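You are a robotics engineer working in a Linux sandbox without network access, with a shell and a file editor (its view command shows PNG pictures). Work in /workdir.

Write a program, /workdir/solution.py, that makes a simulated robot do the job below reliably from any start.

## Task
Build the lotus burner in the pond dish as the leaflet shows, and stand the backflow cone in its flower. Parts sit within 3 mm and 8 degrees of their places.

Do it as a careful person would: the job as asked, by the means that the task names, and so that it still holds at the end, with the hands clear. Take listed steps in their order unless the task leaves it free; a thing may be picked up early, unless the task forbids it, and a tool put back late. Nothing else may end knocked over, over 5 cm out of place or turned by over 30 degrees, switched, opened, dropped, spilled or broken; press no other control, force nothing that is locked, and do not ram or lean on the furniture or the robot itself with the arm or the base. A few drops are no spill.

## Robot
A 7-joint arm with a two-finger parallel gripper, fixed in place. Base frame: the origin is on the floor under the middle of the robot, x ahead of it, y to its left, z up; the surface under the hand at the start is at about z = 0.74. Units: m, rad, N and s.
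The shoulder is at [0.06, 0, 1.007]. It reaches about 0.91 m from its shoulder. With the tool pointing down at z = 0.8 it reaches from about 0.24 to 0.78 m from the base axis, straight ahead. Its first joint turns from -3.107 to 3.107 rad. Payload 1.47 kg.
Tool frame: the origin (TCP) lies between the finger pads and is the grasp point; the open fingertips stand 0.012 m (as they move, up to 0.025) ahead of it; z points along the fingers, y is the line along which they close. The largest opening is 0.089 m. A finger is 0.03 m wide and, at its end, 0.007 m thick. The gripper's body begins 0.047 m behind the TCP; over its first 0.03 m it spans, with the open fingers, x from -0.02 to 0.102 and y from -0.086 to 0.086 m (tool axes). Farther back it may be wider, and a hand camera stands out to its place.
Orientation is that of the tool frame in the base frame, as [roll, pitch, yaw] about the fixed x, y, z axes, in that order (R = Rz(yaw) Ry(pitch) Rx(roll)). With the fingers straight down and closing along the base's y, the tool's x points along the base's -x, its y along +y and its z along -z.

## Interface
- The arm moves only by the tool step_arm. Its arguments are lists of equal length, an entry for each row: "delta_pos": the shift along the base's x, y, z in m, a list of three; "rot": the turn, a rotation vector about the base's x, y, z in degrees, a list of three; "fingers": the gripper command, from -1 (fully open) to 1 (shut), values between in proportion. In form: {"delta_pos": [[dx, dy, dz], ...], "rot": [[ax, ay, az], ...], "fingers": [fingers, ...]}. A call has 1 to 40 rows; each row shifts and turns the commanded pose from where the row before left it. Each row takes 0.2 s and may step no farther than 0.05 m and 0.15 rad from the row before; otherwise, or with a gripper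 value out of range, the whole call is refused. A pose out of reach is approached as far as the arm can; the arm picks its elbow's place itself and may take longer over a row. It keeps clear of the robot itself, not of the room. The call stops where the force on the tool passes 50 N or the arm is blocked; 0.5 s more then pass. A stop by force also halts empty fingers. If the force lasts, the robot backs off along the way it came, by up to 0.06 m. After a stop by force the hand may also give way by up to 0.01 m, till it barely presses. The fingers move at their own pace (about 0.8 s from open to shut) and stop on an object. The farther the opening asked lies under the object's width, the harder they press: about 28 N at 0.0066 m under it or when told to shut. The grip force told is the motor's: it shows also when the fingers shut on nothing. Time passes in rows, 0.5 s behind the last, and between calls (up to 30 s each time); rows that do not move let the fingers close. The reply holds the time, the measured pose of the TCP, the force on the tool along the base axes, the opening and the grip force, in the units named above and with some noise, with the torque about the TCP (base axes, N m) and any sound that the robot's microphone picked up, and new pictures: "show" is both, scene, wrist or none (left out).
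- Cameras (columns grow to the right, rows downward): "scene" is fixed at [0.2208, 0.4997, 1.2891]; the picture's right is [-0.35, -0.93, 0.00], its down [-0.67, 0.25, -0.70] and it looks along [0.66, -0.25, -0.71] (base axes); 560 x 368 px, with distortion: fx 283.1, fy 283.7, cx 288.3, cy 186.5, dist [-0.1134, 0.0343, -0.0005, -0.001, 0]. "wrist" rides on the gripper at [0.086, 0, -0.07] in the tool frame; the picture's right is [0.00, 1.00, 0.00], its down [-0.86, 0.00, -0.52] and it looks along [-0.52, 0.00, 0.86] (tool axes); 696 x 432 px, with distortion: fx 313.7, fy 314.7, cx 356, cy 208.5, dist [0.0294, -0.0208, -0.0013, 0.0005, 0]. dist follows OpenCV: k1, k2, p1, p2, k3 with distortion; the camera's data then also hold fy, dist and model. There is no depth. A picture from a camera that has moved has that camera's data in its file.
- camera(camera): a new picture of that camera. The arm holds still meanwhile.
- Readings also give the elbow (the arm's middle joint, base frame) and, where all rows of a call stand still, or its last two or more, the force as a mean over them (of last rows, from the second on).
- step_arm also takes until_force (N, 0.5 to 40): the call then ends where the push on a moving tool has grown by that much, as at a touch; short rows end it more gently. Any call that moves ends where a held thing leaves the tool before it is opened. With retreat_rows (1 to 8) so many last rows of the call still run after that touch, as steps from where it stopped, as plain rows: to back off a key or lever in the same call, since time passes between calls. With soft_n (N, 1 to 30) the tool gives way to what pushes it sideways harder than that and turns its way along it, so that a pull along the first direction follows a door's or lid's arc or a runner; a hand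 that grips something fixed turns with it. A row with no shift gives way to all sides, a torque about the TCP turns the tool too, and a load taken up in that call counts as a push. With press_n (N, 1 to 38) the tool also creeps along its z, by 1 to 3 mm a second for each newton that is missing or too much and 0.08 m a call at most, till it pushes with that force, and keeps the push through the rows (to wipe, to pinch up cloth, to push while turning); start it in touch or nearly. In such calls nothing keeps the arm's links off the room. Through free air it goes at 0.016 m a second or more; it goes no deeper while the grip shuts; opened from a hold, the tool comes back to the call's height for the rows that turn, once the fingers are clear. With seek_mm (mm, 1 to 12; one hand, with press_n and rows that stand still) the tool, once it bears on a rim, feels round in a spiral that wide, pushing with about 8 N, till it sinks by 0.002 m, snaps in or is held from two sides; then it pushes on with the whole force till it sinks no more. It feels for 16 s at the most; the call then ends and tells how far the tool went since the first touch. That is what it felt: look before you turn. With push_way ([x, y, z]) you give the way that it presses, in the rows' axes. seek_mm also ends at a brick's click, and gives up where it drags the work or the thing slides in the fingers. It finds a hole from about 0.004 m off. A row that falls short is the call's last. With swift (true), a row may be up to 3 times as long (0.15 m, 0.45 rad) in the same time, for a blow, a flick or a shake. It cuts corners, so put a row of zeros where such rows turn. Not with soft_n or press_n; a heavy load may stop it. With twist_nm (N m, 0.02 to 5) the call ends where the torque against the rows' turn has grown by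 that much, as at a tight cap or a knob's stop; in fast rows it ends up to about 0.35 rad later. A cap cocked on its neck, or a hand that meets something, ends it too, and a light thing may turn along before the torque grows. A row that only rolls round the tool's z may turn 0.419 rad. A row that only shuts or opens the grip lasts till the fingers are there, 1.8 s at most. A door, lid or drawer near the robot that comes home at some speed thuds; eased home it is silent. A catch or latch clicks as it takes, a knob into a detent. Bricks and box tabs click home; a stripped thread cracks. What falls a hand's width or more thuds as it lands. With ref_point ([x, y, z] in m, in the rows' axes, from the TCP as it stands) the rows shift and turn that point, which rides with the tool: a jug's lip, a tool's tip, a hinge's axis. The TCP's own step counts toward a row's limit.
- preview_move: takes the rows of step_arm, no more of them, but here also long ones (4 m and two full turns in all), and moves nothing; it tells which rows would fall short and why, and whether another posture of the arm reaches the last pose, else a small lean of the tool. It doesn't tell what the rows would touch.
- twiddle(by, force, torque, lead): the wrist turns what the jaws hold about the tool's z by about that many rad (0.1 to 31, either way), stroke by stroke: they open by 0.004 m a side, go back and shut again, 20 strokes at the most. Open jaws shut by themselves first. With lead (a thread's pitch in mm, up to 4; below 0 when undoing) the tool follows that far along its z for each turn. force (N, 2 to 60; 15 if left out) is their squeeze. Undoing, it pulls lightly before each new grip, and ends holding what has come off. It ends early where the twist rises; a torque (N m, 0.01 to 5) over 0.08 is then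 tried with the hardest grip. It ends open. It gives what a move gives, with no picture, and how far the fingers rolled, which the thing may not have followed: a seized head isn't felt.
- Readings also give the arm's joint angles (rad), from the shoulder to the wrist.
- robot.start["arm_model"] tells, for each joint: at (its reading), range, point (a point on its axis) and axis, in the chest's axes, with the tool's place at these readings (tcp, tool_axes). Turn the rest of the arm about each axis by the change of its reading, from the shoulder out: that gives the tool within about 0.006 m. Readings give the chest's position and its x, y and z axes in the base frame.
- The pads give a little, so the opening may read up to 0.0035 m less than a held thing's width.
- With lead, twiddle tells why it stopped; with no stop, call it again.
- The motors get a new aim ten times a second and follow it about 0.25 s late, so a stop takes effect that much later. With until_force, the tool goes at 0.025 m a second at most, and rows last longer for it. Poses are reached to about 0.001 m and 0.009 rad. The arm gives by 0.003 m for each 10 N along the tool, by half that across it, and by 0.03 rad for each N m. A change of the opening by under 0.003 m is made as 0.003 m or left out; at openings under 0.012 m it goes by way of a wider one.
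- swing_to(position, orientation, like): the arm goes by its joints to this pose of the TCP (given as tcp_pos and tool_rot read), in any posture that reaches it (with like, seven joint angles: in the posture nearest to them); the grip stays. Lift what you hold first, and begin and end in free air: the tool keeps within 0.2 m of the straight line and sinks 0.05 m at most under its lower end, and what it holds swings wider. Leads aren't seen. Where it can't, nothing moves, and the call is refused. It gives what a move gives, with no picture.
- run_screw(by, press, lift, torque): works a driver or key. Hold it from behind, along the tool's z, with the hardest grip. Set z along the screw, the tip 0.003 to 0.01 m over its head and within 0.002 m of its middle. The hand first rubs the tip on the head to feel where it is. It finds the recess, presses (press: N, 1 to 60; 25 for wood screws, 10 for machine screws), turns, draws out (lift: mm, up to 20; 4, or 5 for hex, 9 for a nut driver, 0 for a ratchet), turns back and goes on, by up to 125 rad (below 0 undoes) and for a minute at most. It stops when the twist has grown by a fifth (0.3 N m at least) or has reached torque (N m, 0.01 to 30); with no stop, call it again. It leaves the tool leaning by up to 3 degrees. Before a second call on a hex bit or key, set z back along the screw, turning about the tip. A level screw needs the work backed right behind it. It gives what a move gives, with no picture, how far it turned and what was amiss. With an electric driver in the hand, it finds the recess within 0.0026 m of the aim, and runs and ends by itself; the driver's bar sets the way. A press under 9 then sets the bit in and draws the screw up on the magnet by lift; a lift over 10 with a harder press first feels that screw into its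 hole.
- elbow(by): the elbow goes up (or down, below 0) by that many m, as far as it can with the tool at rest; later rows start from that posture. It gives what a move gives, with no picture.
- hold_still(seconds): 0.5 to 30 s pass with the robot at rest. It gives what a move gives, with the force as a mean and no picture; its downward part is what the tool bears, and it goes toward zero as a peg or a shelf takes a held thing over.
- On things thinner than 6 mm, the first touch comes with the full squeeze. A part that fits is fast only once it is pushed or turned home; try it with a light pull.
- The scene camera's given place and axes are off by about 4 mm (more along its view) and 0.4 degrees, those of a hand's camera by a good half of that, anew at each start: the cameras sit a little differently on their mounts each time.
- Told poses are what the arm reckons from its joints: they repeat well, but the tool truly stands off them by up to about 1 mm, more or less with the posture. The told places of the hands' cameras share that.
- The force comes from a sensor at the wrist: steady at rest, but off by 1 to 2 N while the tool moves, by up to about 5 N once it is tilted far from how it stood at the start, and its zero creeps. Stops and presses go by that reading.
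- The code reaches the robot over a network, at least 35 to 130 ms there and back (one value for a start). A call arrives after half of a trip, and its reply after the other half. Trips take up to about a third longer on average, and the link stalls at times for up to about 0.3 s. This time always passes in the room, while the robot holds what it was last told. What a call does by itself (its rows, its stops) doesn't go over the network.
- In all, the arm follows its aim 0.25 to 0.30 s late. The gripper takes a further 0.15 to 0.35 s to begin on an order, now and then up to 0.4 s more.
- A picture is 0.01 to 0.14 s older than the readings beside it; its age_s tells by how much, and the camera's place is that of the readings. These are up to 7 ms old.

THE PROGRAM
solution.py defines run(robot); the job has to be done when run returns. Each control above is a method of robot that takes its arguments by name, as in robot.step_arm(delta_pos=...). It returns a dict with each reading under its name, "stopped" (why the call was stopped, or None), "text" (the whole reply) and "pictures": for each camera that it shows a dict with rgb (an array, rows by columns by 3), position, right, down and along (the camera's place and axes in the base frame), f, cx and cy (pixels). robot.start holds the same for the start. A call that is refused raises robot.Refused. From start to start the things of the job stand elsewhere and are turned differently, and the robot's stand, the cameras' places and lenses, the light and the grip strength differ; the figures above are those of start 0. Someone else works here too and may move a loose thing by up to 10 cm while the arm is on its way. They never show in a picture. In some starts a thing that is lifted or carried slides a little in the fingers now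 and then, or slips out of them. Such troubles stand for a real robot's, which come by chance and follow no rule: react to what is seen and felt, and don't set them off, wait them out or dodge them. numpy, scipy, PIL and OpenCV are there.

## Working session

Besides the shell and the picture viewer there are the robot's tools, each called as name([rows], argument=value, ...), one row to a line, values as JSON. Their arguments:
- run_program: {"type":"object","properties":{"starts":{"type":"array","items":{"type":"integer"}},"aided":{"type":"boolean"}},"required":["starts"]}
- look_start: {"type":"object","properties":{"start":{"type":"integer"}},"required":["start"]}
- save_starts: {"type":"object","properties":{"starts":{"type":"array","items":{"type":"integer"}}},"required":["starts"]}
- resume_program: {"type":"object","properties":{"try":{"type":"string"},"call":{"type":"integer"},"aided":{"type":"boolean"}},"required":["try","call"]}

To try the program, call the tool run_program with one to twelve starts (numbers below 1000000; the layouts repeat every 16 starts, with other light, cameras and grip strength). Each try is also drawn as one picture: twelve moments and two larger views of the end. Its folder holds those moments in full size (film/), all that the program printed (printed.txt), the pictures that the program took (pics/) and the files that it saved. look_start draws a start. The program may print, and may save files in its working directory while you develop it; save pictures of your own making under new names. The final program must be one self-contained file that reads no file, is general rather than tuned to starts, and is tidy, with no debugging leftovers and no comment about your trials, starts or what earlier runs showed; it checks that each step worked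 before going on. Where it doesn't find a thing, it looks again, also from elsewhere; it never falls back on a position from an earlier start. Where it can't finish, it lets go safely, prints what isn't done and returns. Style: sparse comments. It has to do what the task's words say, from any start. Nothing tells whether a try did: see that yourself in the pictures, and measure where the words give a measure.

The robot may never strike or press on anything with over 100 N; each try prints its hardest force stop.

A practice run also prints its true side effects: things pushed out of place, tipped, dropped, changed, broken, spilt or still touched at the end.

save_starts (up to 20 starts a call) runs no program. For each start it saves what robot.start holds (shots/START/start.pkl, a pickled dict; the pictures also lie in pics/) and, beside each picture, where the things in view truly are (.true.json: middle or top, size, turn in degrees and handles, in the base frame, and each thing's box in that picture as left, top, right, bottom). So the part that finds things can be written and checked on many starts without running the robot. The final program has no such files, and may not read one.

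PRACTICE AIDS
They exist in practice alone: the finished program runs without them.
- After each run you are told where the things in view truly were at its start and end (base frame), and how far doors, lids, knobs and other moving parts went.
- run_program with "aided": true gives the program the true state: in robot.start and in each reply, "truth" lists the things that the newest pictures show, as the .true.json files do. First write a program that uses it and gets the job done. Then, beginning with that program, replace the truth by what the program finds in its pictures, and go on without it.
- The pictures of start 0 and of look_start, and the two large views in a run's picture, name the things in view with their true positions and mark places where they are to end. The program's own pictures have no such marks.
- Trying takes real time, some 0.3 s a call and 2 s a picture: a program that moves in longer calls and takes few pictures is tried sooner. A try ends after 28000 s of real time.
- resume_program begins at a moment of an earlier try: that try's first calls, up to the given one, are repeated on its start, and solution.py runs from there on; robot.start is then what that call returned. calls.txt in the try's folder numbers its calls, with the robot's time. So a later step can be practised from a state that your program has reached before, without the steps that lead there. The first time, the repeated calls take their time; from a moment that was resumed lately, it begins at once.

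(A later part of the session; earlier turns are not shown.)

```bash
cd /workdir; cat src/e_arm.py src/f_plan.py
```

```text
# The arm

class Trouble(Exception):
    """A step has not worked."""


class Kinematics:
    def __init__(self, start):
        model, chest = start["arm_model"], Pose(np.array(start["chest position"]), np.array(start["chest axes"]).T)
        self.zero, self.limits = np.array(model["at"]), np.array(model["range"])
        self.points, self.axes = chest.place(model["point"]), unit(np.array(model["axis"]) @ chest.rot.T)
        self.tool = chest @ Pose(np.array(model["tcp"]), Rotation.from_matrix(np.array(model["tool_axes"]).T).as_matrix())

    def forward(self, q):
        rot, shift = np.tile(np.eye(3), (len(q), 1, 1)), np.zeros((len(q), 3))
        points, axes = [], []
        for i in range(7):
            points.append(rot @ self.points[i] + shift)
            axes.append(rot @ self.axes[i])
            rot = rot @ turn(np.outer(q[:, i] - self.zero[i], self.axes[i]))
            shift = points[-1] - rot @ self.points[i]
        return rot @ self.tool.pos + shift, rot @ self.tool.rot, np.stack(points, 1), np.stack(axes, 1)

    def solve(self, tools):
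        """The joint angles, with the elbow up, for these poses of the tool, and which of them are within reach."""
        pos, rot = np.array([tool.pos for tool in tools]), np.array([tool.rot for tool in tools])
        q = np.tile([0, 0.4, 0, 1.6, 0, 1.0, 0], (len(pos), 1))
        q[:, 0] = azimuth(pos)
        q[:, 6] = np.clip(wrap(q[:, 0] - np.arctan2(rot[:, 0, 1], -rot[:, 1, 1])), -2.9, 2.9)
        free = [0, 1, 3, 4, 5, 6]
        for _ in range(25):
            at, facing, points, axes = self.forward(q)
            error = np.c_[pos - at, 0.3 * turn_between(facing, rot)]
            jacobian = np.concatenate([np.cross(axes, at[:, None] - points), 0.3 * axes], 2)[:, free]
            step = np.linalg.solve(jacobian @ jacobian.transpose(0, 2, 1) + 1e-4 * np.eye(6), jacobian @ error[..., None])[..., 0]
            q[:, free] += step * np.minimum(1, 0.4 / (np.abs(step).max(1, keepdims=True) + 1e-9))
            q = np.clip(q, *self.limits.T)
        reached = (norm(error) < MM) & (np.abs(q[:, [4, 6]]).max(1) < 2.8) & (q[:, 3] > 0.6) & (q[:, 3] < 3.0) & (q[:, 5] > -1.55)
        return q, reached

    def strain(self, *stages):
        """For moves through these stages, each a list of poses: 0 if easy, more near the arm's limits, else infinite."""
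        q, reached = (array.reshape(len(stages), -1, *array.shape[1:]) for array in self.solve(sum(stages, [])))
        excess = [2 * (np.abs(q[..., 6]) - 2), 6 * (0.45 - np.abs(q[..., 5])), 3 * (1 - q[..., 3]), 5 * (q[..., 3] - 2.7)]
        smooth = np.abs(np.diff(q, axis=0)).max((0, 2), initial=0) < 0.9
        return np.where(reached.all(0) & smooth, np.maximum(excess, 0).sum(0).max(0), np.inf)

    def sweep(self, start, end):
        """The poses of the tool on the way from one set of joint angles to another."""
        pos, rot = self.forward(np.linspace(start, end, 4 + int(np.abs(end - start) @ [40, 40, 20, 25, 15, 15, 6])))[:2]
        return list(map(Pose, pos, rot))


class Arm:
    def __init__(self, robot):
        self.robot, self.kinematics = robot, Kinematics(robot.start)
        self.fingers = -1.0
        self.read(robot.start)
        self.aim = self.tool.pos

    def read(self, reply):
        self.tool = Pose(np.array(reply["tcp_pos"]), Rotation.from_euler("xyz", reply["tool_rot"]).as_matrix())
        self.joints, self.opening, self.reply = np.array(reply["joint angles"]), reply["opening"], reply

    def step(self, shift, twist=np.zeros(3), pace=15 * MM, **options):
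        """A straight move in equal rows, and one row at rest. Tells whether it ran to its end."""
        count = int(min(38, np.ceil(max(norm(shift) / pace, norm(twist) / 0.08))))
        shares = np.r_[np.full(count, 1 / max(count, 1)), 0]
        try:
            self.read(self.robot.step_arm(delta_pos=np.outer(shares, shift).tolist(), rot=np.outer(shares, np.degrees(twist)).tolist(),
                                          fingers=[self.fingers] * len(shares), **options))
        except self.robot.Refused as refusal:
            raise Trouble(f"a move is refused ({refusal})") from None
        self.aim = self.aim + shift
        arrived = not self.reply["stopped"] and norm(self.aim - self.tool.pos) < 7 * MM
        if not arrived:
            self.aim = self.tool.pos
        return arrived

    def move(self, goal, **options):
        arrived = self.step(goal.pos - self.aim, turn_between(self.tool.rot, goal.rot), **options)
        if arrived and norm(goal.pos - self.tool.pos) > MM:
            arrived = self.step(0.8 * (goal.pos - self.tool.pos), **options)
        return arrived

    def swing(self, joints, goal, leg=1.1):
        """Goes by the joints, in legs so short that the way is the one that was checked."""
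        stops = np.linspace(self.joints, joints, 2 + int(np.abs(joints - self.joints).max() / leg))[1:]
        poses = list(map(Pose, *self.kinematics.forward(stops)[:2]))[:-1] + [goal]
        for like, pose in zip(stops, poses):
            try:
                self.read(self.robot.swing_to(position=pose.pos.tolist(), like=like.tolist(),
                                              orientation=Rotation.from_matrix(pose.rot).as_euler("xyz").tolist()))
            except self.robot.Refused:
                return leg > 0.5 and self.swing(joints, goal, leg / 2)
            arrived = not self.reply["stopped"] and norm(pose.pos - self.tool.pos) < 7 * MM
            self.aim = pose.pos if arrived else self.tool.pos
            if not arrived:
                return False
        return True

    def open_to(self, width):
        self.fingers = float(np.clip(1 - 2 * width / FULL_OPEN, -1, 1))
        self.step(np.zeros(3))

    def picture(self):
        self.step(np.zeros(3), show="wrist")
        return self.reply["pictures"]["wrist"]


# Planning

LEANS = np.radians([0, 8, -8, 16, -16, 24, -24, 32, -32, 40, 48, 56])
STEEP_LEANS = np.radians(np.arange(-66, 83, 6))
ANY_LEANS = np.radians(np.arange(-180, 180, 10))
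CORNER_SPOTS = np.array([(0, 10), (6, 6), (-6, 6), (9, 2), (-9, 2), (-12, 2), (0, 3)]) * MM
YAWS = np.radians(np.arange(-165, 166, 15))
ROLLS = np.radians([0, 12, -12, 24, -24, 180, 168, -168, 156, -156])
CAMERA = np.array([0.086, 0.0, -0.07])
SIGHT = 0.33


@dataclass
class Load:
    """A part, its pose in the tool frame, and the height and the width at which it is gripped."""
    name: str
    grip: Pose
    height: float
    width: float


@dataclass
class Stand:
    """Where the tool holds a part at its place, and how far it comes straight down to that."""
    cost: float
    tool: Pose = None
    lift: float = 0.0

    @property
    def top(self):
        return self.tool.shifted(UP * self.lift)


def load_points(load):
    part = PARTS[load.name]
    return load.grip.place(np.vstack([ring(r, z, 6) for r, z in part.profile]))


def lowest_point(tool, opening, load=None):
    boxes = hand_boxes(opening)
    up = tool.rot[2] * [1, -np.sign(tool.rot[2, 1]), 1]
    lowest = tool.pos[2] + (boxes * up[:, None]).min(2).sum(1).min()
    return min(lowest, tool.place(load_points(load))[:, 2].min()) if load else lowest


def clearance(tools, opening, balls, load=None):
    """The least gap between the hand, with its load, and the balls or the table, over these poses of the tool."""
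    boxes = hand_boxes(opening)
    middles, halves = boxes.mean(2), np.diff(boxes)[..., 0] / 2
    gap = 0.05
    for tool in tools:
        gap = min(gap, lowest_point(tool, opening, load) - TABLE)
        local = (balls[:, :3] - tool.pos) @ tool.rot
        if load:
            part, own = PARTS[load.name], load.grip.inverse().place(local)
            over = np.c_[norm(own[:, :2]) - part.radius, np.abs(own[:, 2] - part.height / 2) - part.height / 2]
            gap = (norm(np.maximum(over, 0)) - balls[:, 3]).min(initial=gap)
        local[:, 1] = np.abs(local[:, 1])
        near = (np.abs(local - [0.025, 0, -0.14]) < [0.14, 0.14, 0.21]).all(1)
        over = np.abs(local[near, None] - middles) - halves
        apart = norm(np.maximum(over, 0)) + np.minimum(over.max(2), 0)
        gap = (apart - balls[near, 3:]).min(initial=gap)
    return gap


def crowding(gap):
    return np.inf if gap < 0.5 * MM else 2 * max(0, 1 - gap / 0.015) + 8 * max(0, 1 - gap / 0.006)


class Planner:
    def __init__(self, kinematics, poses):
        self.kinematics, self.poses = kinematics, poses
        self.ground = []

    def balls(self, without=()):
        sets = [np.c_[pose.place(THINGS[name].balls[:, :3]), THINGS[name].balls[:, 3]]
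                for name, pose in self.poses.items() if name not in without]
        return np.vstack(sets + [np.zeros((0, 4))])

    def stands(self, load, place, taking):
        """The ways round that the hand may have for taking a part from a place, or for setting it there."""
        balls, first = self.balls([load.name, "leaflet"]), place @ load.grip.inverse()
        ceiling = (balls[:, 2] + balls[:, 3])[norm(balls[:, :2] - place.pos[:2]) < 0.1].max(initial=TABLE)
        lift = max(0.065, ceiling + 0.02 - place.pos[2])
        if taking and np.sin(place.tilt) > 0.1:
            return [Stand(6 * abs(np.sin(roll)) + cost, first.turned(turn(place.axis * roll), place.pos), height)
                    for roll in ROLLS for cost, height in ((0, lift), (3, 0.05))]
        turns = turn(np.outer(azimuth(place.pos) - np.arctan2(first.rot[0, 1], -first.rot[1, 1]) + YAWS, UP))
        top_away = np.maximum(0, (turns @ place.axis)[:, :2] @ unit(place.pos[:2]) + 0.7) * place.fallen
        middle = place.at(PARTS[load.name].height / 2)
        return [Stand(cost, first.turned(rot, middle), lift) for cost, rot in zip(0.3 * np.abs(YAWS) + 6 * top_away, turns)]

    def stand(self, load, place, taking=False, limit=np.inf):
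        """The best of these ways, weighing the arm's ease, the room round the hand and the camera's sight."""
        balls, opening, best = self.balls([load.name]), load.width + (0.014 if taking else 0.005), Stand(limit)
        stands = [stand for stand in self.stands(load, place, taking) if lowest_point(stand.tool, opening) > TABLE]
        if stands:
            strains = self.kinematics.strain([stand.tool for stand in stands], [stand.top.shifted(UP * 0.01) for stand in stands])
            costs = strains + [stand.cost for stand in stands]
            for k in np.argsort(costs):
                if costs[k] >= best.cost:
                    break
                line = [stands[k].tool.shifted(UP * z) for z in np.arange(0, stands[k].lift + 0.01, 0.01)]
                cost = costs[k] + crowding(clearance(line[:1], opening, balls))
                if cost < best.cost:
                    cost += crowding(clearance(line[2:], opening + 0.006, balls)) + self.blindness(line[2], place, load.name)
                    if cost < best.cost:
                        best = Stand(cost, stands[k].tool, stands[k].lift)
        return best if best.tool else Stand(np.inf)

    def blindness(self, tool, place, name):
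        """The cost of other parts standing in the camera's way."""
        balls = self.balls([name, STEPS[name], "dish", "rack", "leaflet"])
        camera, spot = tool.place(CAMERA), place.at(PIN)
        along = np.clip((balls[:, :3] - spot) @ (camera - spot) / norm(camera - spot) ** 2, 0, 1)
        gap = (norm(spot + np.outer(along, camera - spot) - balls[:, :3]) - balls[:, 3]).min(initial=1)
        return 1.5 * np.clip(1 - gap / 0.012, 0, 1)

    @staticmethod
    def grips(name, source, target):
        """The ways to hold a part, with their costs. For building, a camera that looks along the part tells little."""
        part = PARTS[name]
        holds, leans = (part.holds, ANY_LEANS) if target.fallen else (part.holds[:1], STEEP_LEANS if source.fallen else LEANS)
        spots = CORNER_SPOTS if source.fallen else part.pad_spots
        for (height, width), lean, (k, (across, back)) in product(holds, leans, enumerate(spots)):
            rot, slant = hand_frame(0.0, lean), abs(abs(lean) - source.tilt)
            tool = Pose(UP * height - rot @ [across, 0, fingertip(width) - back], rot)
            load = Load(name, tool.inverse(), height, width)
            if slant < 1 and not target.fallen:
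                yield (1.5 * k if source.fallen else 0.25 * k + 8 * max(0, lean - 0.3)) + 1.5 * abs(lean), load
            elif slant < 0.8 and clearance([tool.shifted(UP)], width + 0.005, part.balls + [0, 0, 1, 0]) > 0:
                yield 0.3 * k + 3 * slant, load

    def transfer(self, name, target, limit=np.inf):
        """A grip that serves both for taking a part and for setting it: its cost, the load and the stand for taking it."""
        pose, best = self.poses[name], (limit, None, None)
        if np.sin(pose.tilt) > 0.3:
            source = Pose(pose.pos, tipped(np.arctan2(pose.axis[1], pose.axis[0]), pose.tilt))
        else:
            source = Pose(np.r_[pose.at(PARTS[name].grip_height)[:2], pose.pos[2]], FLIP if pose.fallen else np.eye(3))
        for cost, load in sorted(self.grips(name, source, target), key=lambda grip: grip[0]):
            if cost >= best[0]:
                break
            take = self.stand(load, source, True, best[0] - cost)
            if take.tool:
                cost += take.cost + self.stand(load, target, False, best[0] - cost - take.cost).cost
                if cost < best[0]:
                    best = cost, load, take
        return best

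    def free_holes(self, without=()):
        others = [pose for name, pose in self.poses.items() if name in PARTS and name not in without]
        return [seat for seat in rack_seats(self.poses["rack"]) if all(norm(seat.pos - pose.pos) > 0.02 for pose in others)]

    def clearings(self, name):
        """The freest spots of the table, of those where things have stood and midway between them."""
        balls = self.balls([name])[::5, :2]
        spots = [standing((a + b) / 2) for a, b in combinations_with_replacement(self.ground, 2)]
        return sorted(spots, key=lambda spot: 0.2 * abs(norm(spot.pos[:2]) - 0.6) - min(0.15, norm(balls - spot.pos[:2]).min()))[:4]

    def stopovers(self, name):
        return self.free_holes([name]) if name in PINNED else self.clearings(name)

    def first_move(self, name, target):
        """A part and a spot to stand or lay it on first, if that makes the way of this one to its target much easier."""
        source = self.poses[name]
        best = self.transfer(name, target)[0] - 2, None, None
        if name in STEMS and not source.fallen:
            neighbours = [other for other in STEMS if other in self.poses and 0 < norm(self.poses[other].pos - source.pos) < 0.06]
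            for other, seat in product(neighbours, self.free_holes()):
                if best[0] > 4 and norm(seat.pos - source.pos) > 0.06:
                    after = Planner(self.kinematics, {**self.poses, other: seat})
                    cost = after.transfer(name, target)[0] + 0.3 * self.transfer(other, seat)[0]
                    if cost < best[0]:
                        best = cost, other, seat
        if source.fallen or best[0] == np.inf:
            for spot in self.stopovers(name):
                cost, load, _ = self.transfer(name, spot, best[0])
                if load:
                    best = cost, name, spot
        if best[0] == np.inf:
            return name, PARTS[name].lying(self.clearings(name)[0].pos[:2], 0, max(PARTS[name].rest, source.tilt - 1.35))
        return best[1:]

    def viewpoints(self, aim, distance, slants, cost):
        """Poses of the tool from which the camera looks at a point, in the order of a cost of the tool's pose and the line of sight."""
        balls, tools, costs = self.balls(), [], []
        for heading, slant, facing in product(np.radians(np.arange(-180, 180, 20)), slants, (1, -1)):
            sight = turn(UP * heading) @ [np.sin(slant), 0, -np.cos(slant)]
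            rot = hand_frame(heading + np.pi * (facing < 0), SIGHT + facing * slant)
            tool = Pose(aim - distance * sight - rot @ CAMERA, rot)
            if lowest_point(tool, FULL_OPEN) > aim[2] + 0.4 * distance and clearance([tool], FULL_OPEN, balls) > 0.04:
                tools.append(tool)
                costs.append(cost(tool, sight))
        costs = costs + self.kinematics.strain(tools) if tools else []
        return [tools[k] for k in np.argsort(costs) if costs[k] < np.inf]

    def routes(self, tool, joints, goal, opening, load):
        """Clear ways to a pose by the arm's joints, as lists of joint angles with their poses: the plainest first."""
        balls = self.balls([load.name] if load else [])
        least = min(0.02, 0.7 * clearance([tool, goal], opening, balls, load))
        hubs = [[self.hub(end, rise, reach) for end in (tool, goal)] for rise in (0.04, 0.1, 0.17) for reach in (0.7, 0.55, 0.45)]
        ways = [[]] + [vias for pair in hubs for vias in (pair[:1], pair[1:], pair)]
        for gap, vias in product((least, least / 2), ways):
            stops = vias + [goal]
            q, reached = self.kinematics.solve(stops)
            sweeps = (self.kinematics.sweep(start, end) for start, end in zip([joints, *q], q))
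            if reached.all() and all(clearance(sweep, opening, balls, load) >= gap for sweep in sweeps):
                yield list(zip(q, stops))

    @staticmethod
    def hub(tool, rise, reach):
        return tool.shifted(UP * rise + np.r_[tool.pos[:2], 0] * (min(1, reach / norm(tool.pos[:2])) - 1))
```

```bash
cd /workdir; cat src/g_job.py
```

```text
# The job

LOOKOUTS = [(0.52, 0.38, 0.3, 0.65), (0.55, 0.05, 0.0, 0.65), (0.52, -0.25, -0.3, 0.65), (0.6, 0.25, 0.3, 0.95),
            (0.42, 0.42, 0.8, 0.45), (0.5, 0.1, 0.1, 0.1), (0.45, -0.2, -0.5, 0.15), (0.6, -0.15, -0.2, 0.95)]
FLAT_FINDERS = {"leaflet": find_leaflet, "dish": find_dish, "rack": find_rack}
SUPPORT = {"leaflet": 0.5, "dish": 0.42, "rack": 0.18, "flower": 0.3, "bud": 0.35}
RETRY_SHIFTS = np.r_[np.zeros((3, 3)), ring(1.6, 0, 5), ring(3.2, 0, 7)] * MM
TRIES = 8


def trusted(name, found):
    return found is not None and found.good(SUPPORT.get(name, 0.42), 10 if name in PARTS else 35)


class Builder:
    def __init__(self, robot):
        self.arm = Arm(robot)
        self.poses, self.built, self.racked = {}, [], []
        self.planner = Planner(self.arm.kinematics, self.poses)
        self.load = self.mount = None

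    @property
    def held(self):
        return self.arm.tool @ self.load.grip

    # Moving

    def travel(self, goal):
        for attempt in range(4):
            routes = self.planner.routes(self.arm.tool, self.arm.joints, goal, self.arm.opening, self.load)
            route = next(islice(routes, attempt, None), None)
            arrived = route and all(self.arm.swing(*stop) for stop in route)
            self.check_hold()
            if arrived:
                return
        raise Trouble("the arm finds no clear way")

    def creep(self, goal, force=6):
        """A short straight move, to a pose or by a shift, that ends at a touch."""
        arrived = (self.arm.move if isinstance(goal, Pose) else self.arm.step)(goal, pace=5 * MM, until_force=force)
        self.check_hold()
        return arrived

    def rise(self, height):
        self.arm.step(UP * max(0, height - self.arm.aim[2]))
        self.check_hold()

    def check_hold(self):
        if self.load and self.arm.opening < 0.6 * self.load.width:
            name, self.load = self.load.name, None
            raise Trouble(f"the {name} is not in the fingers")

    # Looking

    def look(self):
        view = View(self.arm.picture(), self.mount)
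        self.check_hold()
        view.cover("hand", finger_pieces(self.arm.opening), self.arm.tool)
        if self.load:
            view.cover(self.load.name, PARTS[self.load.name].pieces, self.held)
        for name, pose in self.poses.items():
            view.cover(name, THINGS[name].pieces, pose)
        return view

    def note(self, name, pose, views=()):
        """Keeps a thing's new pose; what stands in it goes along."""
        if name in self.poses:
            motion = pose @ self.poses[name].inverse()
            for rider in {"dish": self.built, "rack": self.racked}.get(name, ()):
                self.poses[rider] = motion @ self.poses[rider]
        self.poses[name] = pose
        for view, other in product(views, self.poses):
            view.cover(other, THINGS[other].pieces, self.poses[other])

    def forget(self, name):
        self.poses.pop(name, None)
        for names in (self.racked, self.built):
            if name in names:
                names.remove(name)

    def find(self, name, views, heaps=()):
        found = FLAT_FINDERS[name](views) if name in FLAT_FINDERS else find_loose(views, name, heaps)
        if trusted(name, found):
            self.note(name, found.pose, views)
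        return trusted(name, found)

    def search(self, names, close_views=(), heaps=()):
        """Looks over the table from one place after another, and returns those of the things that it hasn't found."""
        views, pictures = [], []
        self.rise(1.03)
        for x, y, yaw, lean in LOOKOUTS:
            self.travel(Pose(np.array([x, y, 1.12 if self.load else 1.06]), hand_frame(yaw, lean)))
            views.append(self.look())
            pictures.append(self.arm.reply["pictures"]["wrist"])
            if len(views) < 3:
                continue
            if self.mount is None and self.arm.opening > FULL_OPEN - 0.003:
                self.mount = calibrate(pictures, self.arm.tool)
                for view in views * bool(self.mount):
                    view.camera = view.camera @ self.mount
            names = [name for name in names if not self.find(name, [*close_views, *views], heaps)]
            if not names:
                break
        return names

    def find_again(self, name, view):
        if not self.find(name, [view]) and self.search([name]):
            raise Trouble(f"the {name} is nowhere to be seen")

    def search_rack(self, names):
        """Looks at the rack from the side, where the stems can be told by their lengths."""
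        rack, views = self.poses["rack"], []
        for tool in self.planner.viewpoints(rack.at(0.06), 0.3, (0.6, 0.8), lambda _, sight: -3 * abs(sight @ rack.rot[:, 1]))[:2]:
            self.travel(tool)
            views.append(self.look())
            if self.refit("rack", views[-1]) is False:
                self.find_again("rack", views[-1])
        for name, found in find_planted(views, self.planner.free_holes(), names).items():
            if found.good(0.22, 8):
                self.racked.append(name)
                self.note(name, found.pose, views)
        return views

    def search_place(self, name):
        """Looks from the side whether a part is in its place in the burner."""
        place, views = place_of(name, self.poses["dish"]), []
        aim = place.at(0.7 * PARTS[name].height)
        for tool in self.planner.viewpoints(aim, 0.25, (0.4, 0.7), lambda tool, _: self.planner.blindness(tool, place, name))[:4:3]:
            self.travel(tool)
            views.append(self.look())
            self.review("dish", views[-1])
            self.built.append(name)
            self.note(name, place_of(name, self.poses["dish"]))
            if self.refit(name, views[-1]):
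                break
            self.forget(name)
        return views

    def locate(self, name):
        self.rise(1.0)
        views = self.search_place(name)
        if name not in self.poses and name in PINNED:
            views += self.search_rack([name] + [other for other in STEMS if other != name and other not in self.poses])
        if name not in self.poses and self.search([name], views, [self.poses["dish"], self.poses["rack"]]):
            raise Trouble(f"the {name} is nowhere to be seen")

    def measure(self, name, view):
        """A thing's fit where it is thought to be, and whether that is to be trusted."""
        pose = self.poses[name]
        if name in self.built:
            socket = self.poses["dish"].place(SOCKETS[STEPS[stack_of(name)[0]]] + UP * SOCKET_TOP)
            found = fit_built([view], name, pose, socket)
            return found, found.good(0.43 if name == "cone" else 0.33, 18 if name in STEMS else 10)
        if name in self.racked:
            found = fit_planted([view], name, self.nearest_hole(pose))
            return found, found.good(0.33, 18)
        if pose.fallen or pose.pos[2] > TABLE + 5 * MM:
            found = fit_fallen([view], name, pose)
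            return found, found.good(0.27, 10)
        found = fit_standing([view], name, pose) if name in PARTS else fit_flat([view], name, pose, 2 * MM, 0.02, 300)
        return found, trusted(name, found)

    def refit(self, name, view):
        """Brings a thing's pose up to date. True if it is there, False if not, None if the picture can't tell."""
        found, there = self.measure(name, view)
        if there:
            self.note(name, found.pose, [view])
            return True
        if name in self.built or name in self.racked:
            return False if found.seen > (10 if name == "cone" else 25) and found.support < 0.13 else None
        return False if found.seen >= (10 if name in PARTS else 35) else None

    def nearest_hole(self, pose):
        return min(rack_seats(self.poses["rack"]), key=lambda seat: norm(seat.pos - pose.pos))

    def review(self, name, view):
        """Brings a thing and its loose neighbours up to date. Tells whether any of them has been moved."""
        before = dict(self.poses)
        base = "rack" if name in self.racked else "dish" if name in self.built else name
        loose = [other for other in before if other not in (*self.built, *self.racked, "leaflet", base)]
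        for other in loose:
            if norm(before[other].pos - before[name].pos) < 0.16 and self.refit(other, view) is False:
                self.find(other, [view])
        if self.refit(base, view) is False:
            self.find_again(base, view)
            return True
        if name != base and self.refit(name, view) is False:
            self.forget(name)
            raise Trouble(f"the {name} is no longer where it stood")
        return max(norm(self.poses[other].pos - pose.pos) for other, pose in before.items()) > 7 * MM

    # Taking

    def take(self, name, target):
        """Closes the fingers on a part in a grip that serves for the target. Returns the height of the way out."""
        for _ in range(5):
            seen = self.poses[name]
            _, load, stand = self.planner.transfer(name, target)
            if load is None:
                raise Trouble(f"there is no way to take the {name} to its place")
            self.arm.open_to(load.width + 0.014)
            self.travel(stand.top)
            if not self.review(name, self.look()) and self.reach(load, seen, stand):
                self.grasp(load)
                return stand.top.pos[2]
            self.rise(stand.top.pos[2])
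        raise Trouble(f"the fingers do not get round the {name}")

    def reach(self, load, seen, stand):
        """Lowers the open fingers round a part, looking just before they come to its level and once they are there."""
        name, part = load.name, PARTS[load.name]

        def goal():
            return stand.tool.shifted((self.poses[name].at(load.height) - seen.at(load.height)) * [1, 1, 0])

        top = seen.place(part.balls[:, :3])[:, 2].max() + part.balls[:, 3].max()
        for height in (min(stand.lift, top + 6 * MM - lowest_point(stand.tool, self.arm.opening)), 0):
            if not self.creep(goal().shifted(UP * height)) and self.arm.tool.pos[2] > goal().pos[2] + 1.5 * MM:
                return False
            view = self.look()
            if name in self.racked and self.refit("rack", view) is False or self.refit(name, view) is False:
                return False
        off = (goal().pos - self.arm.aim) * [1, 1, 0]
        return norm(off) < 0.7 * MM or self.creep(off)

    def grasp(self, load):
        grip = self.arm.tool.inverse() @ self.poses[load.name]
        self.forget(load.name)
        self.arm.open_to(0)
        if abs(self.arm.opening - load.width) > 4.5 * MM:
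            self.arm.open_to(max(self.arm.opening, load.width) + 0.008)
            self.creep(UP * 0.06)
            raise Trouble(f"the fingers have not closed on the {load.name}")
        point = grip.at(load.height)
        load.grip = grip.turned(swing_between(grip.axis, unit(grip.axis * [1, 0, 1])), point).shifted(point * [0, -1, 0])
        self.load = load

    def lift(self, height):
        self.creep(UP * 0.018, 10)
        self.rise(height)

    # Setting down

    def seat(self, host):
        """Where the foot of the load has to go, upright, to enter a host as it stands now."""
        if isinstance(host, Pose):
            return self.nearest_hole(host) if self.load.name in PINNED else host
        if host in PARTS:
            mouth = seat_on(host, self.poses[host]).at(PARTS[self.load.name].sinks)
            return standing(mouth, z=place_of(self.load.name, self.poses["dish"]).pos[2])
        return seat_on(host, self.poses["dish"])

    def tool_for(self, place):
        """The pose of the tool, turned as little as may be, that has the load upright at a place."""
        return Pose(place.pos, swing_between(self.held.axis, UP) @ self.held.rot) @ self.load.grip.inverse()

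    def note_load(self, view, found):
        if found.good(0.22, 10):
            self.load.grip = self.arm.tool.inverse() @ found.pose
            view.cover(self.load.name, PARTS[self.load.name].pieces, found.pose)
        return found.good(0.22, 10)

    def aim(self, host, margin=0.015):
        """Measures the load and its host in one picture. Tells whether both are still much as they were."""
        view, before = self.look(), self.seat(host)
        self.note_load(view, fit_held(view, self.load.name, self.arm.tool, self.held, margin=margin))
        if isinstance(host, Pose):
            moved = self.load.name in PINNED and self.review("rack", view)
        else:
            moved = self.review(host if host in PARTS else "dish", view)
        return not moved and norm(self.seat(host).pos - before.pos) < 0.012 and self.held.tilt < 0.12

    def set_on(self, host):
        """Carries the load to a socket, a part or a spot, and lowers it home. Returns the height of the way out."""
        part = PARTS[self.load.name]
        for _ in range(4):
            stand = self.planner.stand(self.load, self.seat(host))
            if stand.tool is None:
                raise Trouble(f"the {self.load.name} can't be set down as it is held")
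            aside = unit(stand.tool.rot[:, 0] * [1, 1, 0]) * (-0.025 if part.lobes else 0)
            self.travel(stand.top.shifted(aside))
            if self.aim(host) and self.creep(self.tool_for(self.seat(host)).shifted(UP * stand.lift)) and self.insert(host):
                return stand.top.pos[2]
            self.rise(stand.top.pos[2])
        raise Trouble(f"the {self.load.name} does not go into its place")

    def insert(self, host):
        part = PARTS[self.load.name]
        above = UP * (part.sinks + 6 * MM)
        if not self.creep(self.tool_for(self.seat(host)).shifted(above)):
            return False
        for attempt, shift in enumerate(RETRY_SHIFTS):
            if not self.aim(host, 0.06 if attempt else 0.015):
                return False
            home = self.tool_for(self.seat(host)).shifted(shift)
            self.creep(home.shifted(above))
            self.arm.step(-above - UP * 3 * MM, pace=2 * MM, until_force=part.push)
            if self.gone_home(self.seat(host)):
                return True
            self.creep(UP * (home.pos + above - self.arm.aim)[2], 10)
        return False

    def gone_home(self, seat):
        """Looks whether the load is on its seat, rather than on the rim or tipped in the fingers."""
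        view, name = self.look(), self.load.name
        part, short = PARTS[name], self.held.pos[2] - seat.pos[2]
        if short > 2.8 * MM:
            rim = part.sinks if seat.pos[2] > TABLE else 0.0
            if abs(short - rim) < 5 * MM:
                self.note_load(view, fit_bearing(view, name, self.arm.tool, self.held, seat.pos[2] + rim - 0.5 * MM))
            return False
        if name == "cone":
            return True
        floor = seat.pos[2] + PIN - 2 * MM if name in PINNED else 0.0
        seen = self.note_load(view, fit_held(view, name, self.arm.tool, self.held, floor, 0.06))
        return seen and self.held.tilt < 0.13 and norm((self.held.at(PIN) - seat.at(PIN)) * [0.7, 0.7, 1]) < 4 * MM

    def let_go(self, place, height):
        """Centres the load on its place, opens the fingers and draws them up and away."""
        name, upright = self.load.name, self.tool_for(place)
        if name not in PINNED and norm((place.pos - self.held.pos)[:2]) > 0.8 * MM:
            self.creep(Pose(np.r_[upright.pos[:2], self.arm.aim[2]], upright.rot), 3)
        self.note(name, upright @ self.load.grip)
        self.release(height)

    def release(self, height):
        self.load = None
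        self.arm.open_to(self.arm.opening + 0.006)
        self.creep(UP * 0.022, 5)
        self.rise(height)

    def park(self, spot):
        name, height = self.load.name, self.set_on(spot)
        self.let_go(self.seat(spot), height)
        self.racked += [name] * (name in PINNED)

    def lay_down(self, tool):
        """Lowers the load to the table from this pose, or from where it is if there is no way there."""
        load = self.load
        with suppress(Trouble):
            self.travel(tool)
        self.arm.step(UP * (TABLE - 0.004 - lowest_point(self.arm.tool, self.arm.opening, load)), until_force=3)
        self.release(1.0)

    def put_down(self):
        """Frees the hand: stands the load on a free spot or, failing that, leaves it on the table as it is held."""
        load = self.load
        with suppress(Trouble):
            self.rise(1.03)
            self.park(min(self.planner.stopovers(load.name), key=lambda spot: self.planner.stand(load, spot).cost))
        if self.load:
            spot = self.planner.clearings(load.name)[0].at(0.25)
            self.lay_down(Pose(spot, hand_frame(azimuth(spot), 0.0)))

    # The steps

    def survey(self):
        self.rise(1.08)
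        pos = np.array([0.45, np.clip(self.arm.tool.pos[1], -0.2, 0.2), 1.08])
        self.travel(Pose(pos, hand_frame(azimuth(pos), 0.0)))
        missing = self.search([name for name in THINGS if name not in STEMS])
        if "dish" in missing or "rack" in missing:
            raise Trouble("the dish or the rack is nowhere to be seen")
        self.planner.ground = [pose.pos[:2] for pose in self.poses.values()]
        self.search_rack(STEMS)

    def add(self, name):
        if name not in self.poses:
            self.locate(name)
        if name in self.built:
            return
        other, spot = self.planner.first_move(name, place_of(name, self.poses["dish"]))
        if other:
            self.lift(self.take(other, spot))
            if spot.fallen:
                return self.lay_down(self.planner.stand(self.load, spot).top)
            self.park(spot)
        self.lift(self.take(name, place_of(name, self.poses["dish"])))
        height = self.set_on(STEPS[name])
        self.let_go(place_of(name, self.poses["dish"]), height)
        self.built.append(name)
        if not self.refit(name, self.look()):
            self.forget(name)

    def inspect(self):
        """Looks down on the burner and centres what leans. Tells whether all was in order."""
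        for tool in self.planner.viewpoints(self.poses["dish"].at(0.1), 0.3, (0.05, 0.25), lambda _, sight: 10 * sight[2])[:1]:
            self.travel(tool)
        view = self.look()
        self.review("dish", view)
        tops = [name for name in STEPS if name not in STEMS]
        for name in tops:
            if self.refit(name, view) is False:
                self.forget(name)
        if len(self.built) < len(STEPS):
            return False
        offsets = {name: self.poses[name].at(0.02) - place_of(name, self.poses["dish"]).at(0.02) for name in tops}
        leaning = [name for name in tops if name != "cone" and norm(offsets[name][:2]) > 2.2 * MM]
        for name in leaning:
            self.straighten(name)
        return not leaning

    def straighten(self, name):
        height = self.take(name, place_of(name, self.poses["dish"]))
        self.let_go(place_of(name, self.poses["dish"]), height)
        self.built.append(name)
        for other in stack_of(name):
            pose = self.poses[other]
            self.note(other, Pose(place_of(other, self.poses["dish"]).pos, swing_between(pose.axis, UP) @ pose.rot))

    def build(self):
        self.survey()
        tries = Counter()
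        while True:
            name = next((name for name in STEPS if name not in self.built), None)
            tries[name] += 1
            if tries[name] > TRIES:
                raise Trouble(f"the {name} can't be put in its place" if name else "a stem still leans")
            try:
                if name:
                    self.add(name)
                elif self.inspect():
                    return
            except Trouble as trouble:
                print(f"Trouble: {trouble}.")
                if self.load:
                    self.put_down()
                elif name:
                    self.forget(name)


def run(robot):
    builder = Builder(robot)
    try:
        builder.build()
        print("The lotus burner is built and the cone stands in its flower.")
    except Trouble as trouble:
        with suppress(Trouble):
            builder.rise(1.03)
        left = ", ".join(name for name in STEPS if name not in builder.built)
        print(f"Not done: {trouble}. Not in place: {left or 'no part'}.")
```

```bash
cd /workdir; cp -r src src_v5; cat ed.py; for f in src/*.py; do awk -v f=$f 'length>120{print f":"NR": "$0}' $f; done; grep -n "doubt\|spread\|\.pivot" src/*.py devhooks.py; cat devhooks.py | head -80
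```

```text
def sub(p,pairs):
    s=open(p).read()
    for a,b in pairs:
        assert s.count(a)==1,(p,a,s.count(a))
        s=s.replace(a,b)
    open(p,'w').write(s)
def between(p,a,b,new):
    s=open(p).read(); i=s.index(a); j=s.index(b,i); open(p,'w').write(s[:i]+new+s[j:])
src/b_see.py:14:     "dark rim": (48, 165, 0.04, 1, 0.10, 3), "green rim": (44, 125, 0.10, 1, 0.12, 3), "yellow rim": (36, 65, 0.18, 1, 0.18, 3),
src/b_see.py:107:         x, y = np.meshgrid(*[(np.arange(n) - c).astype(np.float32) / f for n, c, f in zip(self.size, self.centre, self.focal)])
src/b_see.py:111:         for outline, nearest, top in (hull for name, hulls in self.covers.items() if name not in ignore for hull in hulls):
src/b_see.py:115:                 hidden = cv2.fillConvexPoly(np.zeros(ranges[patch].shape, np.uint8), (outline - low).astype(np.int32), 1)
src/b_see.py:177:             if j != i and other.role == "solid" and in_front and piece.role in ("solid", "node") and other.colour != "glaze":
src/b_see.py:181:             found.append(Outline(view, piece, points[keep], normals[keep], piece.weight * min(1.0, marks[-1] / 3 / count)))
src/b_see.py:226:             trials = np.r_[centres, centres[rng.integers(len(centres), size=tries)] + width * rng.normal(size=(tries, len(p)))]
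src/b_see.py:238:             contrast, strength = line.view.evidence(px + along[..., None] * line.normals, line.normals, line.piece.colour)
src/b_see.py:240:             offsets = along[1:-1] + 0.25 * np.clip((after - before) / np.maximum(2 * here - before - after, 1e-6), -1, 1)
src/b_see.py:254:         return p + step, Fit(posed(p + step), backing @ weights / weights.sum(), weights.sum(), spread, pivot + (p + step) @ free[:, :3])
src/c_things.py:48:             balls.append(balls_of(ring(r - 1, z - 1, int(r)), 1) if r > 8 else balls_of([[0, 0, np.clip(z, r, heights[-1] - r)]], r))
src/c_things.py:76:     outer = np.array([(16, -7, 23.8), (16, 7, 23.8), (17.5, 0, 23.8), (20.8, -6.8, 30.7), (20.8, 6.8, 30.7), (22.7, 0, 37.2)])
src/c_things.py:78:     pieces = [Piece("stalk", lathe([(8.8, 0), (8.8, 17)])), Piece("pink", lathe([(12, 18), (17.6, 22.7), (17, 30)]), weight=0.6),
src/c_things.py:80:     pieces += [Piece("pink", (inner if k % 2 else outer) @ turn(UP * (0.06 + k * np.pi / 8)).T * MM, weight=0.6) for k in range(16)]
src/c_things.py:89:     return Part(pieces, pin + stalk + head, "pink", [(63, 21.3), (30, 10.6), (18, 10.6)], [(0, 12), (0, 7)], 84.5, push=4)
src/c_things.py:103:         pieces += [Piece("brass", lathe([(8.8, 16), (8.8, 34)]) + socket), Piece("black", lathe([(4.2, 32.5)]) + socket, "inlay")]
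src/c_things.py:119:     return Thing([Piece("paper", box((-210, 210), (0,), (3, 300)) @ back.T * MM)], balls_of(np.vstack([sheet, prop]), 14))
src/c_things.py:124:     shapes = [(np.array([(x, y, z) for y in (44.35, 46.4) for x, z in rim]), 1), (box((0, 14.2), (46.4, 52.9), (-24, 11.8)), 1),
src/c_things.py:176:         [(-59, -30), (-18, 18), (-127, -85)], [(72, 113), (-18, 18), (-103, -66)], [(30, 80), (-8, 8), (-135, -85)]]) * MM
src/d_find.py:47:     """The error of the camera's mount, from where the open fingers appear. The tool's pose is that of the last picture."""
src/d_find.py:52:     found = fit(views, open_fingers(), Pose(np.zeros(3)), freedoms(np.eye(3) * 0.002, np.eye(3) * 0.003), camera.pos, floor=-1)
src/d_find.py:66:         behind, before = (((np.abs(x) < 0.21) & (side * y > 0) & (side * y < 0.02)).astype(np.float32) for side in (1, -1))
src/d_find.py:85:             points = (centres[:, None] + ring(radius, 0, 8)).reshape(-1, 3) @ turn(np.outer(yaws, UP)).transpose(0, 2, 1) + rim.pos
src/d_find.py:119:     return fit(views, part.pieces, guess, free, guess.pos - guess.axis * (guess.pos - socket)[2], [name, STEPS[name]], floor, 500)
src/d_find.py:130:     holes = max(permutations(range(len(seats)), len(names)), key=lambda holes: gains[range(len(names)), holes].sum(), default=())
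src/d_find.py:150:     turns = [UP * 2.5 * shift / part.height, *LEVEL * 0.02 * play] + [guess.axis * 2.0 / max(part.lobes, 1)] * bool(part.lobes)
src/d_find.py:158:     solids = [(part.colour if "leaf" in name else piece.colour, piece.points) for piece in part.pieces if piece.role == "solid"]
src/d_find.py:162:     for heading in np.radians(np.arange(0, 180, 4) if name in STEMS else np.arange(0, 360, 15 if np.sin(tilt) > 0.1 else 130)):
src/d_find.py:163:         pose, shapes = part.lying(np.zeros(2), heading, tilt, level), {colour: np.zeros((91, 91), np.float32) for colour in maps}
src/d_find.py:165:             cv2.fillConvexPoly(shapes[colour], cv2.convexHull(np.round(pose.place(points)[:, :2] / CELL + 45).astype(np.int32)), 1)
src/d_find.py:167:         score = sum(cv2.filter2D(maps[colour], -1, shape - halos[colour] * shape.sum() / halos[colour].sum()) for colour, shape in shapes.items())
src/d_find.py:173:     found = best_of(fit_fallen(views, name, pose, 4 * MM, 150, 8 if raised else 1) for score, pose in matches if score > 0.05)
src/d_find.py:196:     turns = [y * 0.09, np.cross(y, guess.axis) * (0.015 if name in STEMS else 0.06)] + [guess.axis * 0.15] * bool(part.lobes)
src/d_find.py:198:     return fit([view], part.pieces, guess, freedoms(shifts, np.array(turns) * scale), guess.at(pivot), ignore, floor, tries)
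src/d_find.py:209:         slid = best_of([slid] + [fit_in_pads(view, name, tool, start, slides * 1.3, height, 1.3, floor, 1500) for start in starts])
src/e_arm.py:14:         self.tool = chest @ Pose(np.array(model["tcp"]), Rotation.from_matrix(np.array(model["tool_axes"]).T).as_matrix())
src/e_arm.py:37:             step = np.linalg.solve(jacobian @ jacobian.transpose(0, 2, 1) + 1e-4 * np.eye(6), jacobian @ error[..., None])[..., 0]
src/e_arm.py:40:         reached = (norm(error) < MM) & (np.abs(q[:, [4, 6]]).max(1) < 2.8) & (q[:, 3] > 0.6) & (q[:, 3] < 3.0) & (q[:, 5] > -1.55)
src/e_arm.py:44:         """For moves through these stages, each a list of poses: 0 if easy, more near the arm's limits, else infinite."""
src/e_arm.py:46:         excess = [2 * (np.abs(q[..., 6]) - 2), 6 * (0.45 - np.abs(q[..., 5])), 3 * (1 - q[..., 3]), 5 * (q[..., 3] - 2.7)]
src/e_arm.py:72:             self.read(self.robot.step_arm(delta_pos=np.outer(shares, shift).tolist(), rot=np.outer(shares, np.degrees(twist)).tolist(),
src/f_plan.py:93:         return [Stand(cost, first.turned(rot, middle), lift) for cost, rot in zip(0.3 * np.abs(YAWS) + 6 * top_away, turns)]
src/f_plan.py:100:             strains = self.kinematics.strain([stand.tool for stand in stands], [stand.top.shifted(UP * 0.01) for stand in stands])
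src/f_plan.py:108:                     cost += crowding(clearance(line[2:], opening + 0.006, balls)) + self.blindness(line[2], place, load.name)
src/f_plan.py:125:         holds, leans = (part.holds, ANY_LEANS) if target.fallen else (part.holds[:1], STEEP_LEANS if source.fallen else LEANS)
src/f_plan.py:137:         """A grip that serves both for taking a part and for setting it: its cost, the load and the stand for taking it."""
src/f_plan.py:155:         return [seat for seat in rack_seats(self.poses["rack"]) if all(norm(seat.pos - pose.pos) > 0.02 for pose in others)]
src/f_plan.py:161:         return sorted(spots, key=lambda spot: 0.2 * abs(norm(spot.pos[:2]) - 0.6) - min(0.15, norm(balls - spot.pos[:2]).min()))[:4]
src/f_plan.py:167:         """A part and a spot to stand or lay it on first, if that makes the way of this one to its target much easier."""
src/f_plan.py:171:             neighbours = [other for other in STEMS if other in self.poses and 0 < norm(self.poses[other].pos - source.pos) < 0.06]
src/f_plan.py:184:             return name, PARTS[name].lying(self.clearings(name)[0].pos[:2], 0, max(PARTS[name].rest, source.tilt - 1.35))
src/f_plan.py:188:         """Poses of the tool from which the camera looks at a point, in the order of a cost of the tool's pose and the line of sight."""
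src/f_plan.py:204:         hubs = [[self.hub(end, rise, reach) for end in (tool, goal)] for rise in (0.04, 0.1, 0.17) for reach in (0.7, 0.55, 0.45)]
src/g_job.py:115:         for tool in self.planner.viewpoints(rack.at(0.06), 0.3, (0.6, 0.8), lambda _, sight: -3 * abs(sight @ rack.rot[:, 1]))[:2]:
src/g_job.py:130:         for tool in self.planner.viewpoints(aim, 0.25, (0.4, 0.7), lambda tool, _: self.planner.blindness(tool, place, name))[:4:3]:
src/g_job.py:237:         load.grip = grip.turned(swing_between(grip.axis, unit(grip.axis * [1, 0, 1])), point).shifted(point * [0, -1, 0])
src/g_job.py:284:             if self.aim(host) and self.creep(self.tool_for(self.seat(host)).shifted(UP * stand.lift)) and self.insert(host):
src/g_job.py:389:         for tool in self.planner.viewpoints(self.poses["dish"].at(0.1), 0.3, (0.05, 0.25), lambda _, sight: 10 * sight[2])[:1]:
src/b_see.py:195:    spread: np.ndarray = None
src/b_see.py:201:    def doubt(self, point):
src/b_see.py:203:        return np.sqrt(((self.spread[:, :3] + np.cross(self.spread[:, 3:], point - self.pivot)) ** 2).sum())
src/b_see.py:244:            return p, Fit(posed(p), spread=free, pivot=pivot)
src/b_see.py:253:        spread = np.linalg.cholesky(np.linalg.inv(normal)).T @ free
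src/b_see.py:254:        return p + step, Fit(posed(p + step), backing @ weights / weights.sum(), weights.sum(), spread, pivot + (p + step) @ free[:, :3])


# ---- DEV HOOKS
import pickle as _pk, time as _tm, traceback as _tb
_NAMES={'large lotus leaf':'large leaf','medium lotus leaf':'medium leaf','small lotus leaf':'small leaf','lotus flower':'flower','lotus bud':'bud','backflow cone':'cone','pond dish':'dish','stem rack':'rack'}
class _D: mode=""; E=[]; T={}; t=0; b=None; log=[]; F=None; depth=0; n=0; pic=0
def _w(*a): print(f"{_D.n:4d} {_D.t:6.1f}",' '*_D.depth,*a,file=_D.F,flush=True)
def _mm(v): return '['+' '.join(f'{x*1000:.1f}' for x in v)+']'
def _err(name,pose):
    t=_D.T.get(name)
    if t is None or name=='leaflet': return ''
    h=PARTS[name].height if name in PARTS else t['size'][2]
    e=pose.at(h/2)-t['centre']; o=np.median(_D.E[-15:],0) if len(_D.E)>3 else 0
    if norm(e)<.006: _D.E.append(e)
    e=e-o
    return f"err{_mm(e)} tilt {np.degrees(pose.tilt):.1f}/{t['tilt']}"+(' BAD' if norm(e)>.0025 else '')
_read=Arm.read
def read(self,reply):
    _read(self,reply); _D.t=reply['time_s']; _D.n+=1
    if reply.get('pictures',{}).get('wrist') and _D.n>1:
        _D.T={_NAMES.get(t['name'],t['name']):t for t in reply.get('truth',[])}
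        p=dict(reply['pictures']['wrist']); p['png']=cv2.imencode('.png',p.pop('rgb')[:,:,::-1])[1]; b=_D.b
        _D.log.append(dict(tag=f'{len(_D.log)}',pic=p,truth=reply.get('truth',[]),pos=self.tool.pos,rot=self.tool.rot,opening=self.opening,held=b.load and b.load.name,grip=b.load and (b.load.grip.pos,b.load.grip.rot),poses={k:(v.pos,v.rot) for k,v in b.poses.items()},built=list(b.built),racked=list(b.racked),mount=b.mount and (b.mount.pos,b.mount.rot),t=_D.t)); _w('PIC',len(_D.log)-1)
    extra=[l for l in reply.get('text','').split('\n') if l and not l.startswith(('time_s','tcp_pos','tool_rot','wrist_','opening','finger_f','joint','elbow','chest','mean force','truth','picture'))]
    if extra and _D.n>1: _w('text',[e[:(220 if _D.t<80 else 50)] for e in extra],_mm(self.tool.pos),'open',self.opening,'F',reply['wrist_force'])
Arm.read=read
def _trace(cls,name,fmt=None):
    f=getattr(cls,name)
    def g(self,*a,**k):
        _w(name,*[x if isinstance(x,(str,int)) or isinstance(x,list) and all(isinstance(y,str) for y in x) else _mm(x.pos) if isinstance(x,Pose) else '' for x in a]); _D.depth+=1; t=_tm.process_time()
        try: r=f(self,*a,**k)
        except Exception as e: _w('EXC',repr(e)); raise
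        finally: _D.depth-=1
        if fmt: _w(' ->',fmt(self,r,*a))
        return r
    setattr(cls,name,g)
for _n in('search','search_rack','search_place','take','set_on','let_go','add','park','lay_down','put_down','locate','find_again','straighten','forget'): _trace(Builder,_n)
_trace(Builder,'insert',lambda s,r,*a:(r,_mm((s.arm.tool@s.load.grip).pos-s.seat(a[0]).pos)))
_trace(Builder,'grasp',lambda s,r,*a:(s.arm.opening,f'lean {np.degrees(np.arctan2(*(s.load.grip.axis*[1,1,-1])[[0,2]])):.0f}'))
_sw=Arm.swing
def swing(self,q,goal,leg=1.1):
    r=_sw(self,q,goal,leg); _w('swing',_mm(goal.pos),r,leg,'dq',np.round(np.abs(self.joints-q).max(),2),*(['q',np.round(self.joints,2),np.round(q,2)] if not r or np.abs(self.joints-q).max()>.4 else [])); return r
Arm.swing=swing
def _fits(fn,pos):
    f=globals()[fn]
    def g(*a,**k):
        r=f(*a,**k)
        if _tb.extract_stack(limit=2)[0].name in('measure','find','aim','gone_home'):
            n=a[pos] if pos else fn[5:]; _w(fn,n,*([f'sup {r.support:.2f} seen {r.seen:.0f}',_err(n,r.pose)] if r else ['None']))
        return r
    globals()[fn]=g; return g
for _n in('fit_built','fit_planted','fit_standing','fit_fallen','fit_flat','find_loose','fit_held','fit_bearing'): _fits(_n,1)
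for _n in FLAT_FINDERS: FLAT_FINDERS[_n]=_fits('find_'+_n,0)
_fs=find_planted
def find_planted(*a):
    r=_fs(*a)
    for n,f in r.items(): _w('find_planted',n,f'sup {f.support:.2f} seen {f.seen:.0f}',_err(n,f.pose))
    return r
_bi=Builder.__init__
def _init(self,robot): _D.b=self; _bi(self,robot)
Builder.__init__=_init
_run=run
def run(robot):
    _D.F=open('trace.txt','w')
    _D.mode=next((m for k,m in _MODES if norm(np.array(robot.start['tcp_pos'])-k)<4e-4),''); _w('mode',_D.mode)
    try: _run(robot)
    finally: _pk.dump(_D.log,open('log.pkl','wb')); _w('END cpu',round(_tm.process_time()))
_trace(Builder,'gone_home',lambda s,r,*a:r)
_trace(Builder,'inspect',lambda s,r,*a:(r,{k:_mm((s.poses[k].at(.02)-place_of(k,s.poses['dish']).at(.02))[:2]) for k in s.built if k not in STEMS}))

_step=Arm.step
def step(self,shift,*a,**k):
    b=_D.b
    if _D.mode=='aim' and k.get('pace')==2*MM and b.load.name not in _D.hit:
        _D.hit.append(b.load.name); rng=np.random.default_rng(_D.n); h=b.held
        d=unit(h.pos-self.tool.place(CAMERA)); d=d/norm(d[:2])*.0045*rng.choice([-1,1]); d[2]=np.clip(d[2],-.0035,.0035); _w('INJECT',_mm(d))
        b.load.grip=self.tool.inverse()@h.shifted(d); _step(self,-d)
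    return _step(self,shift,*a,**k)
Arm.step=step; _D.hit=[]
_lg=Builder.let_go
```

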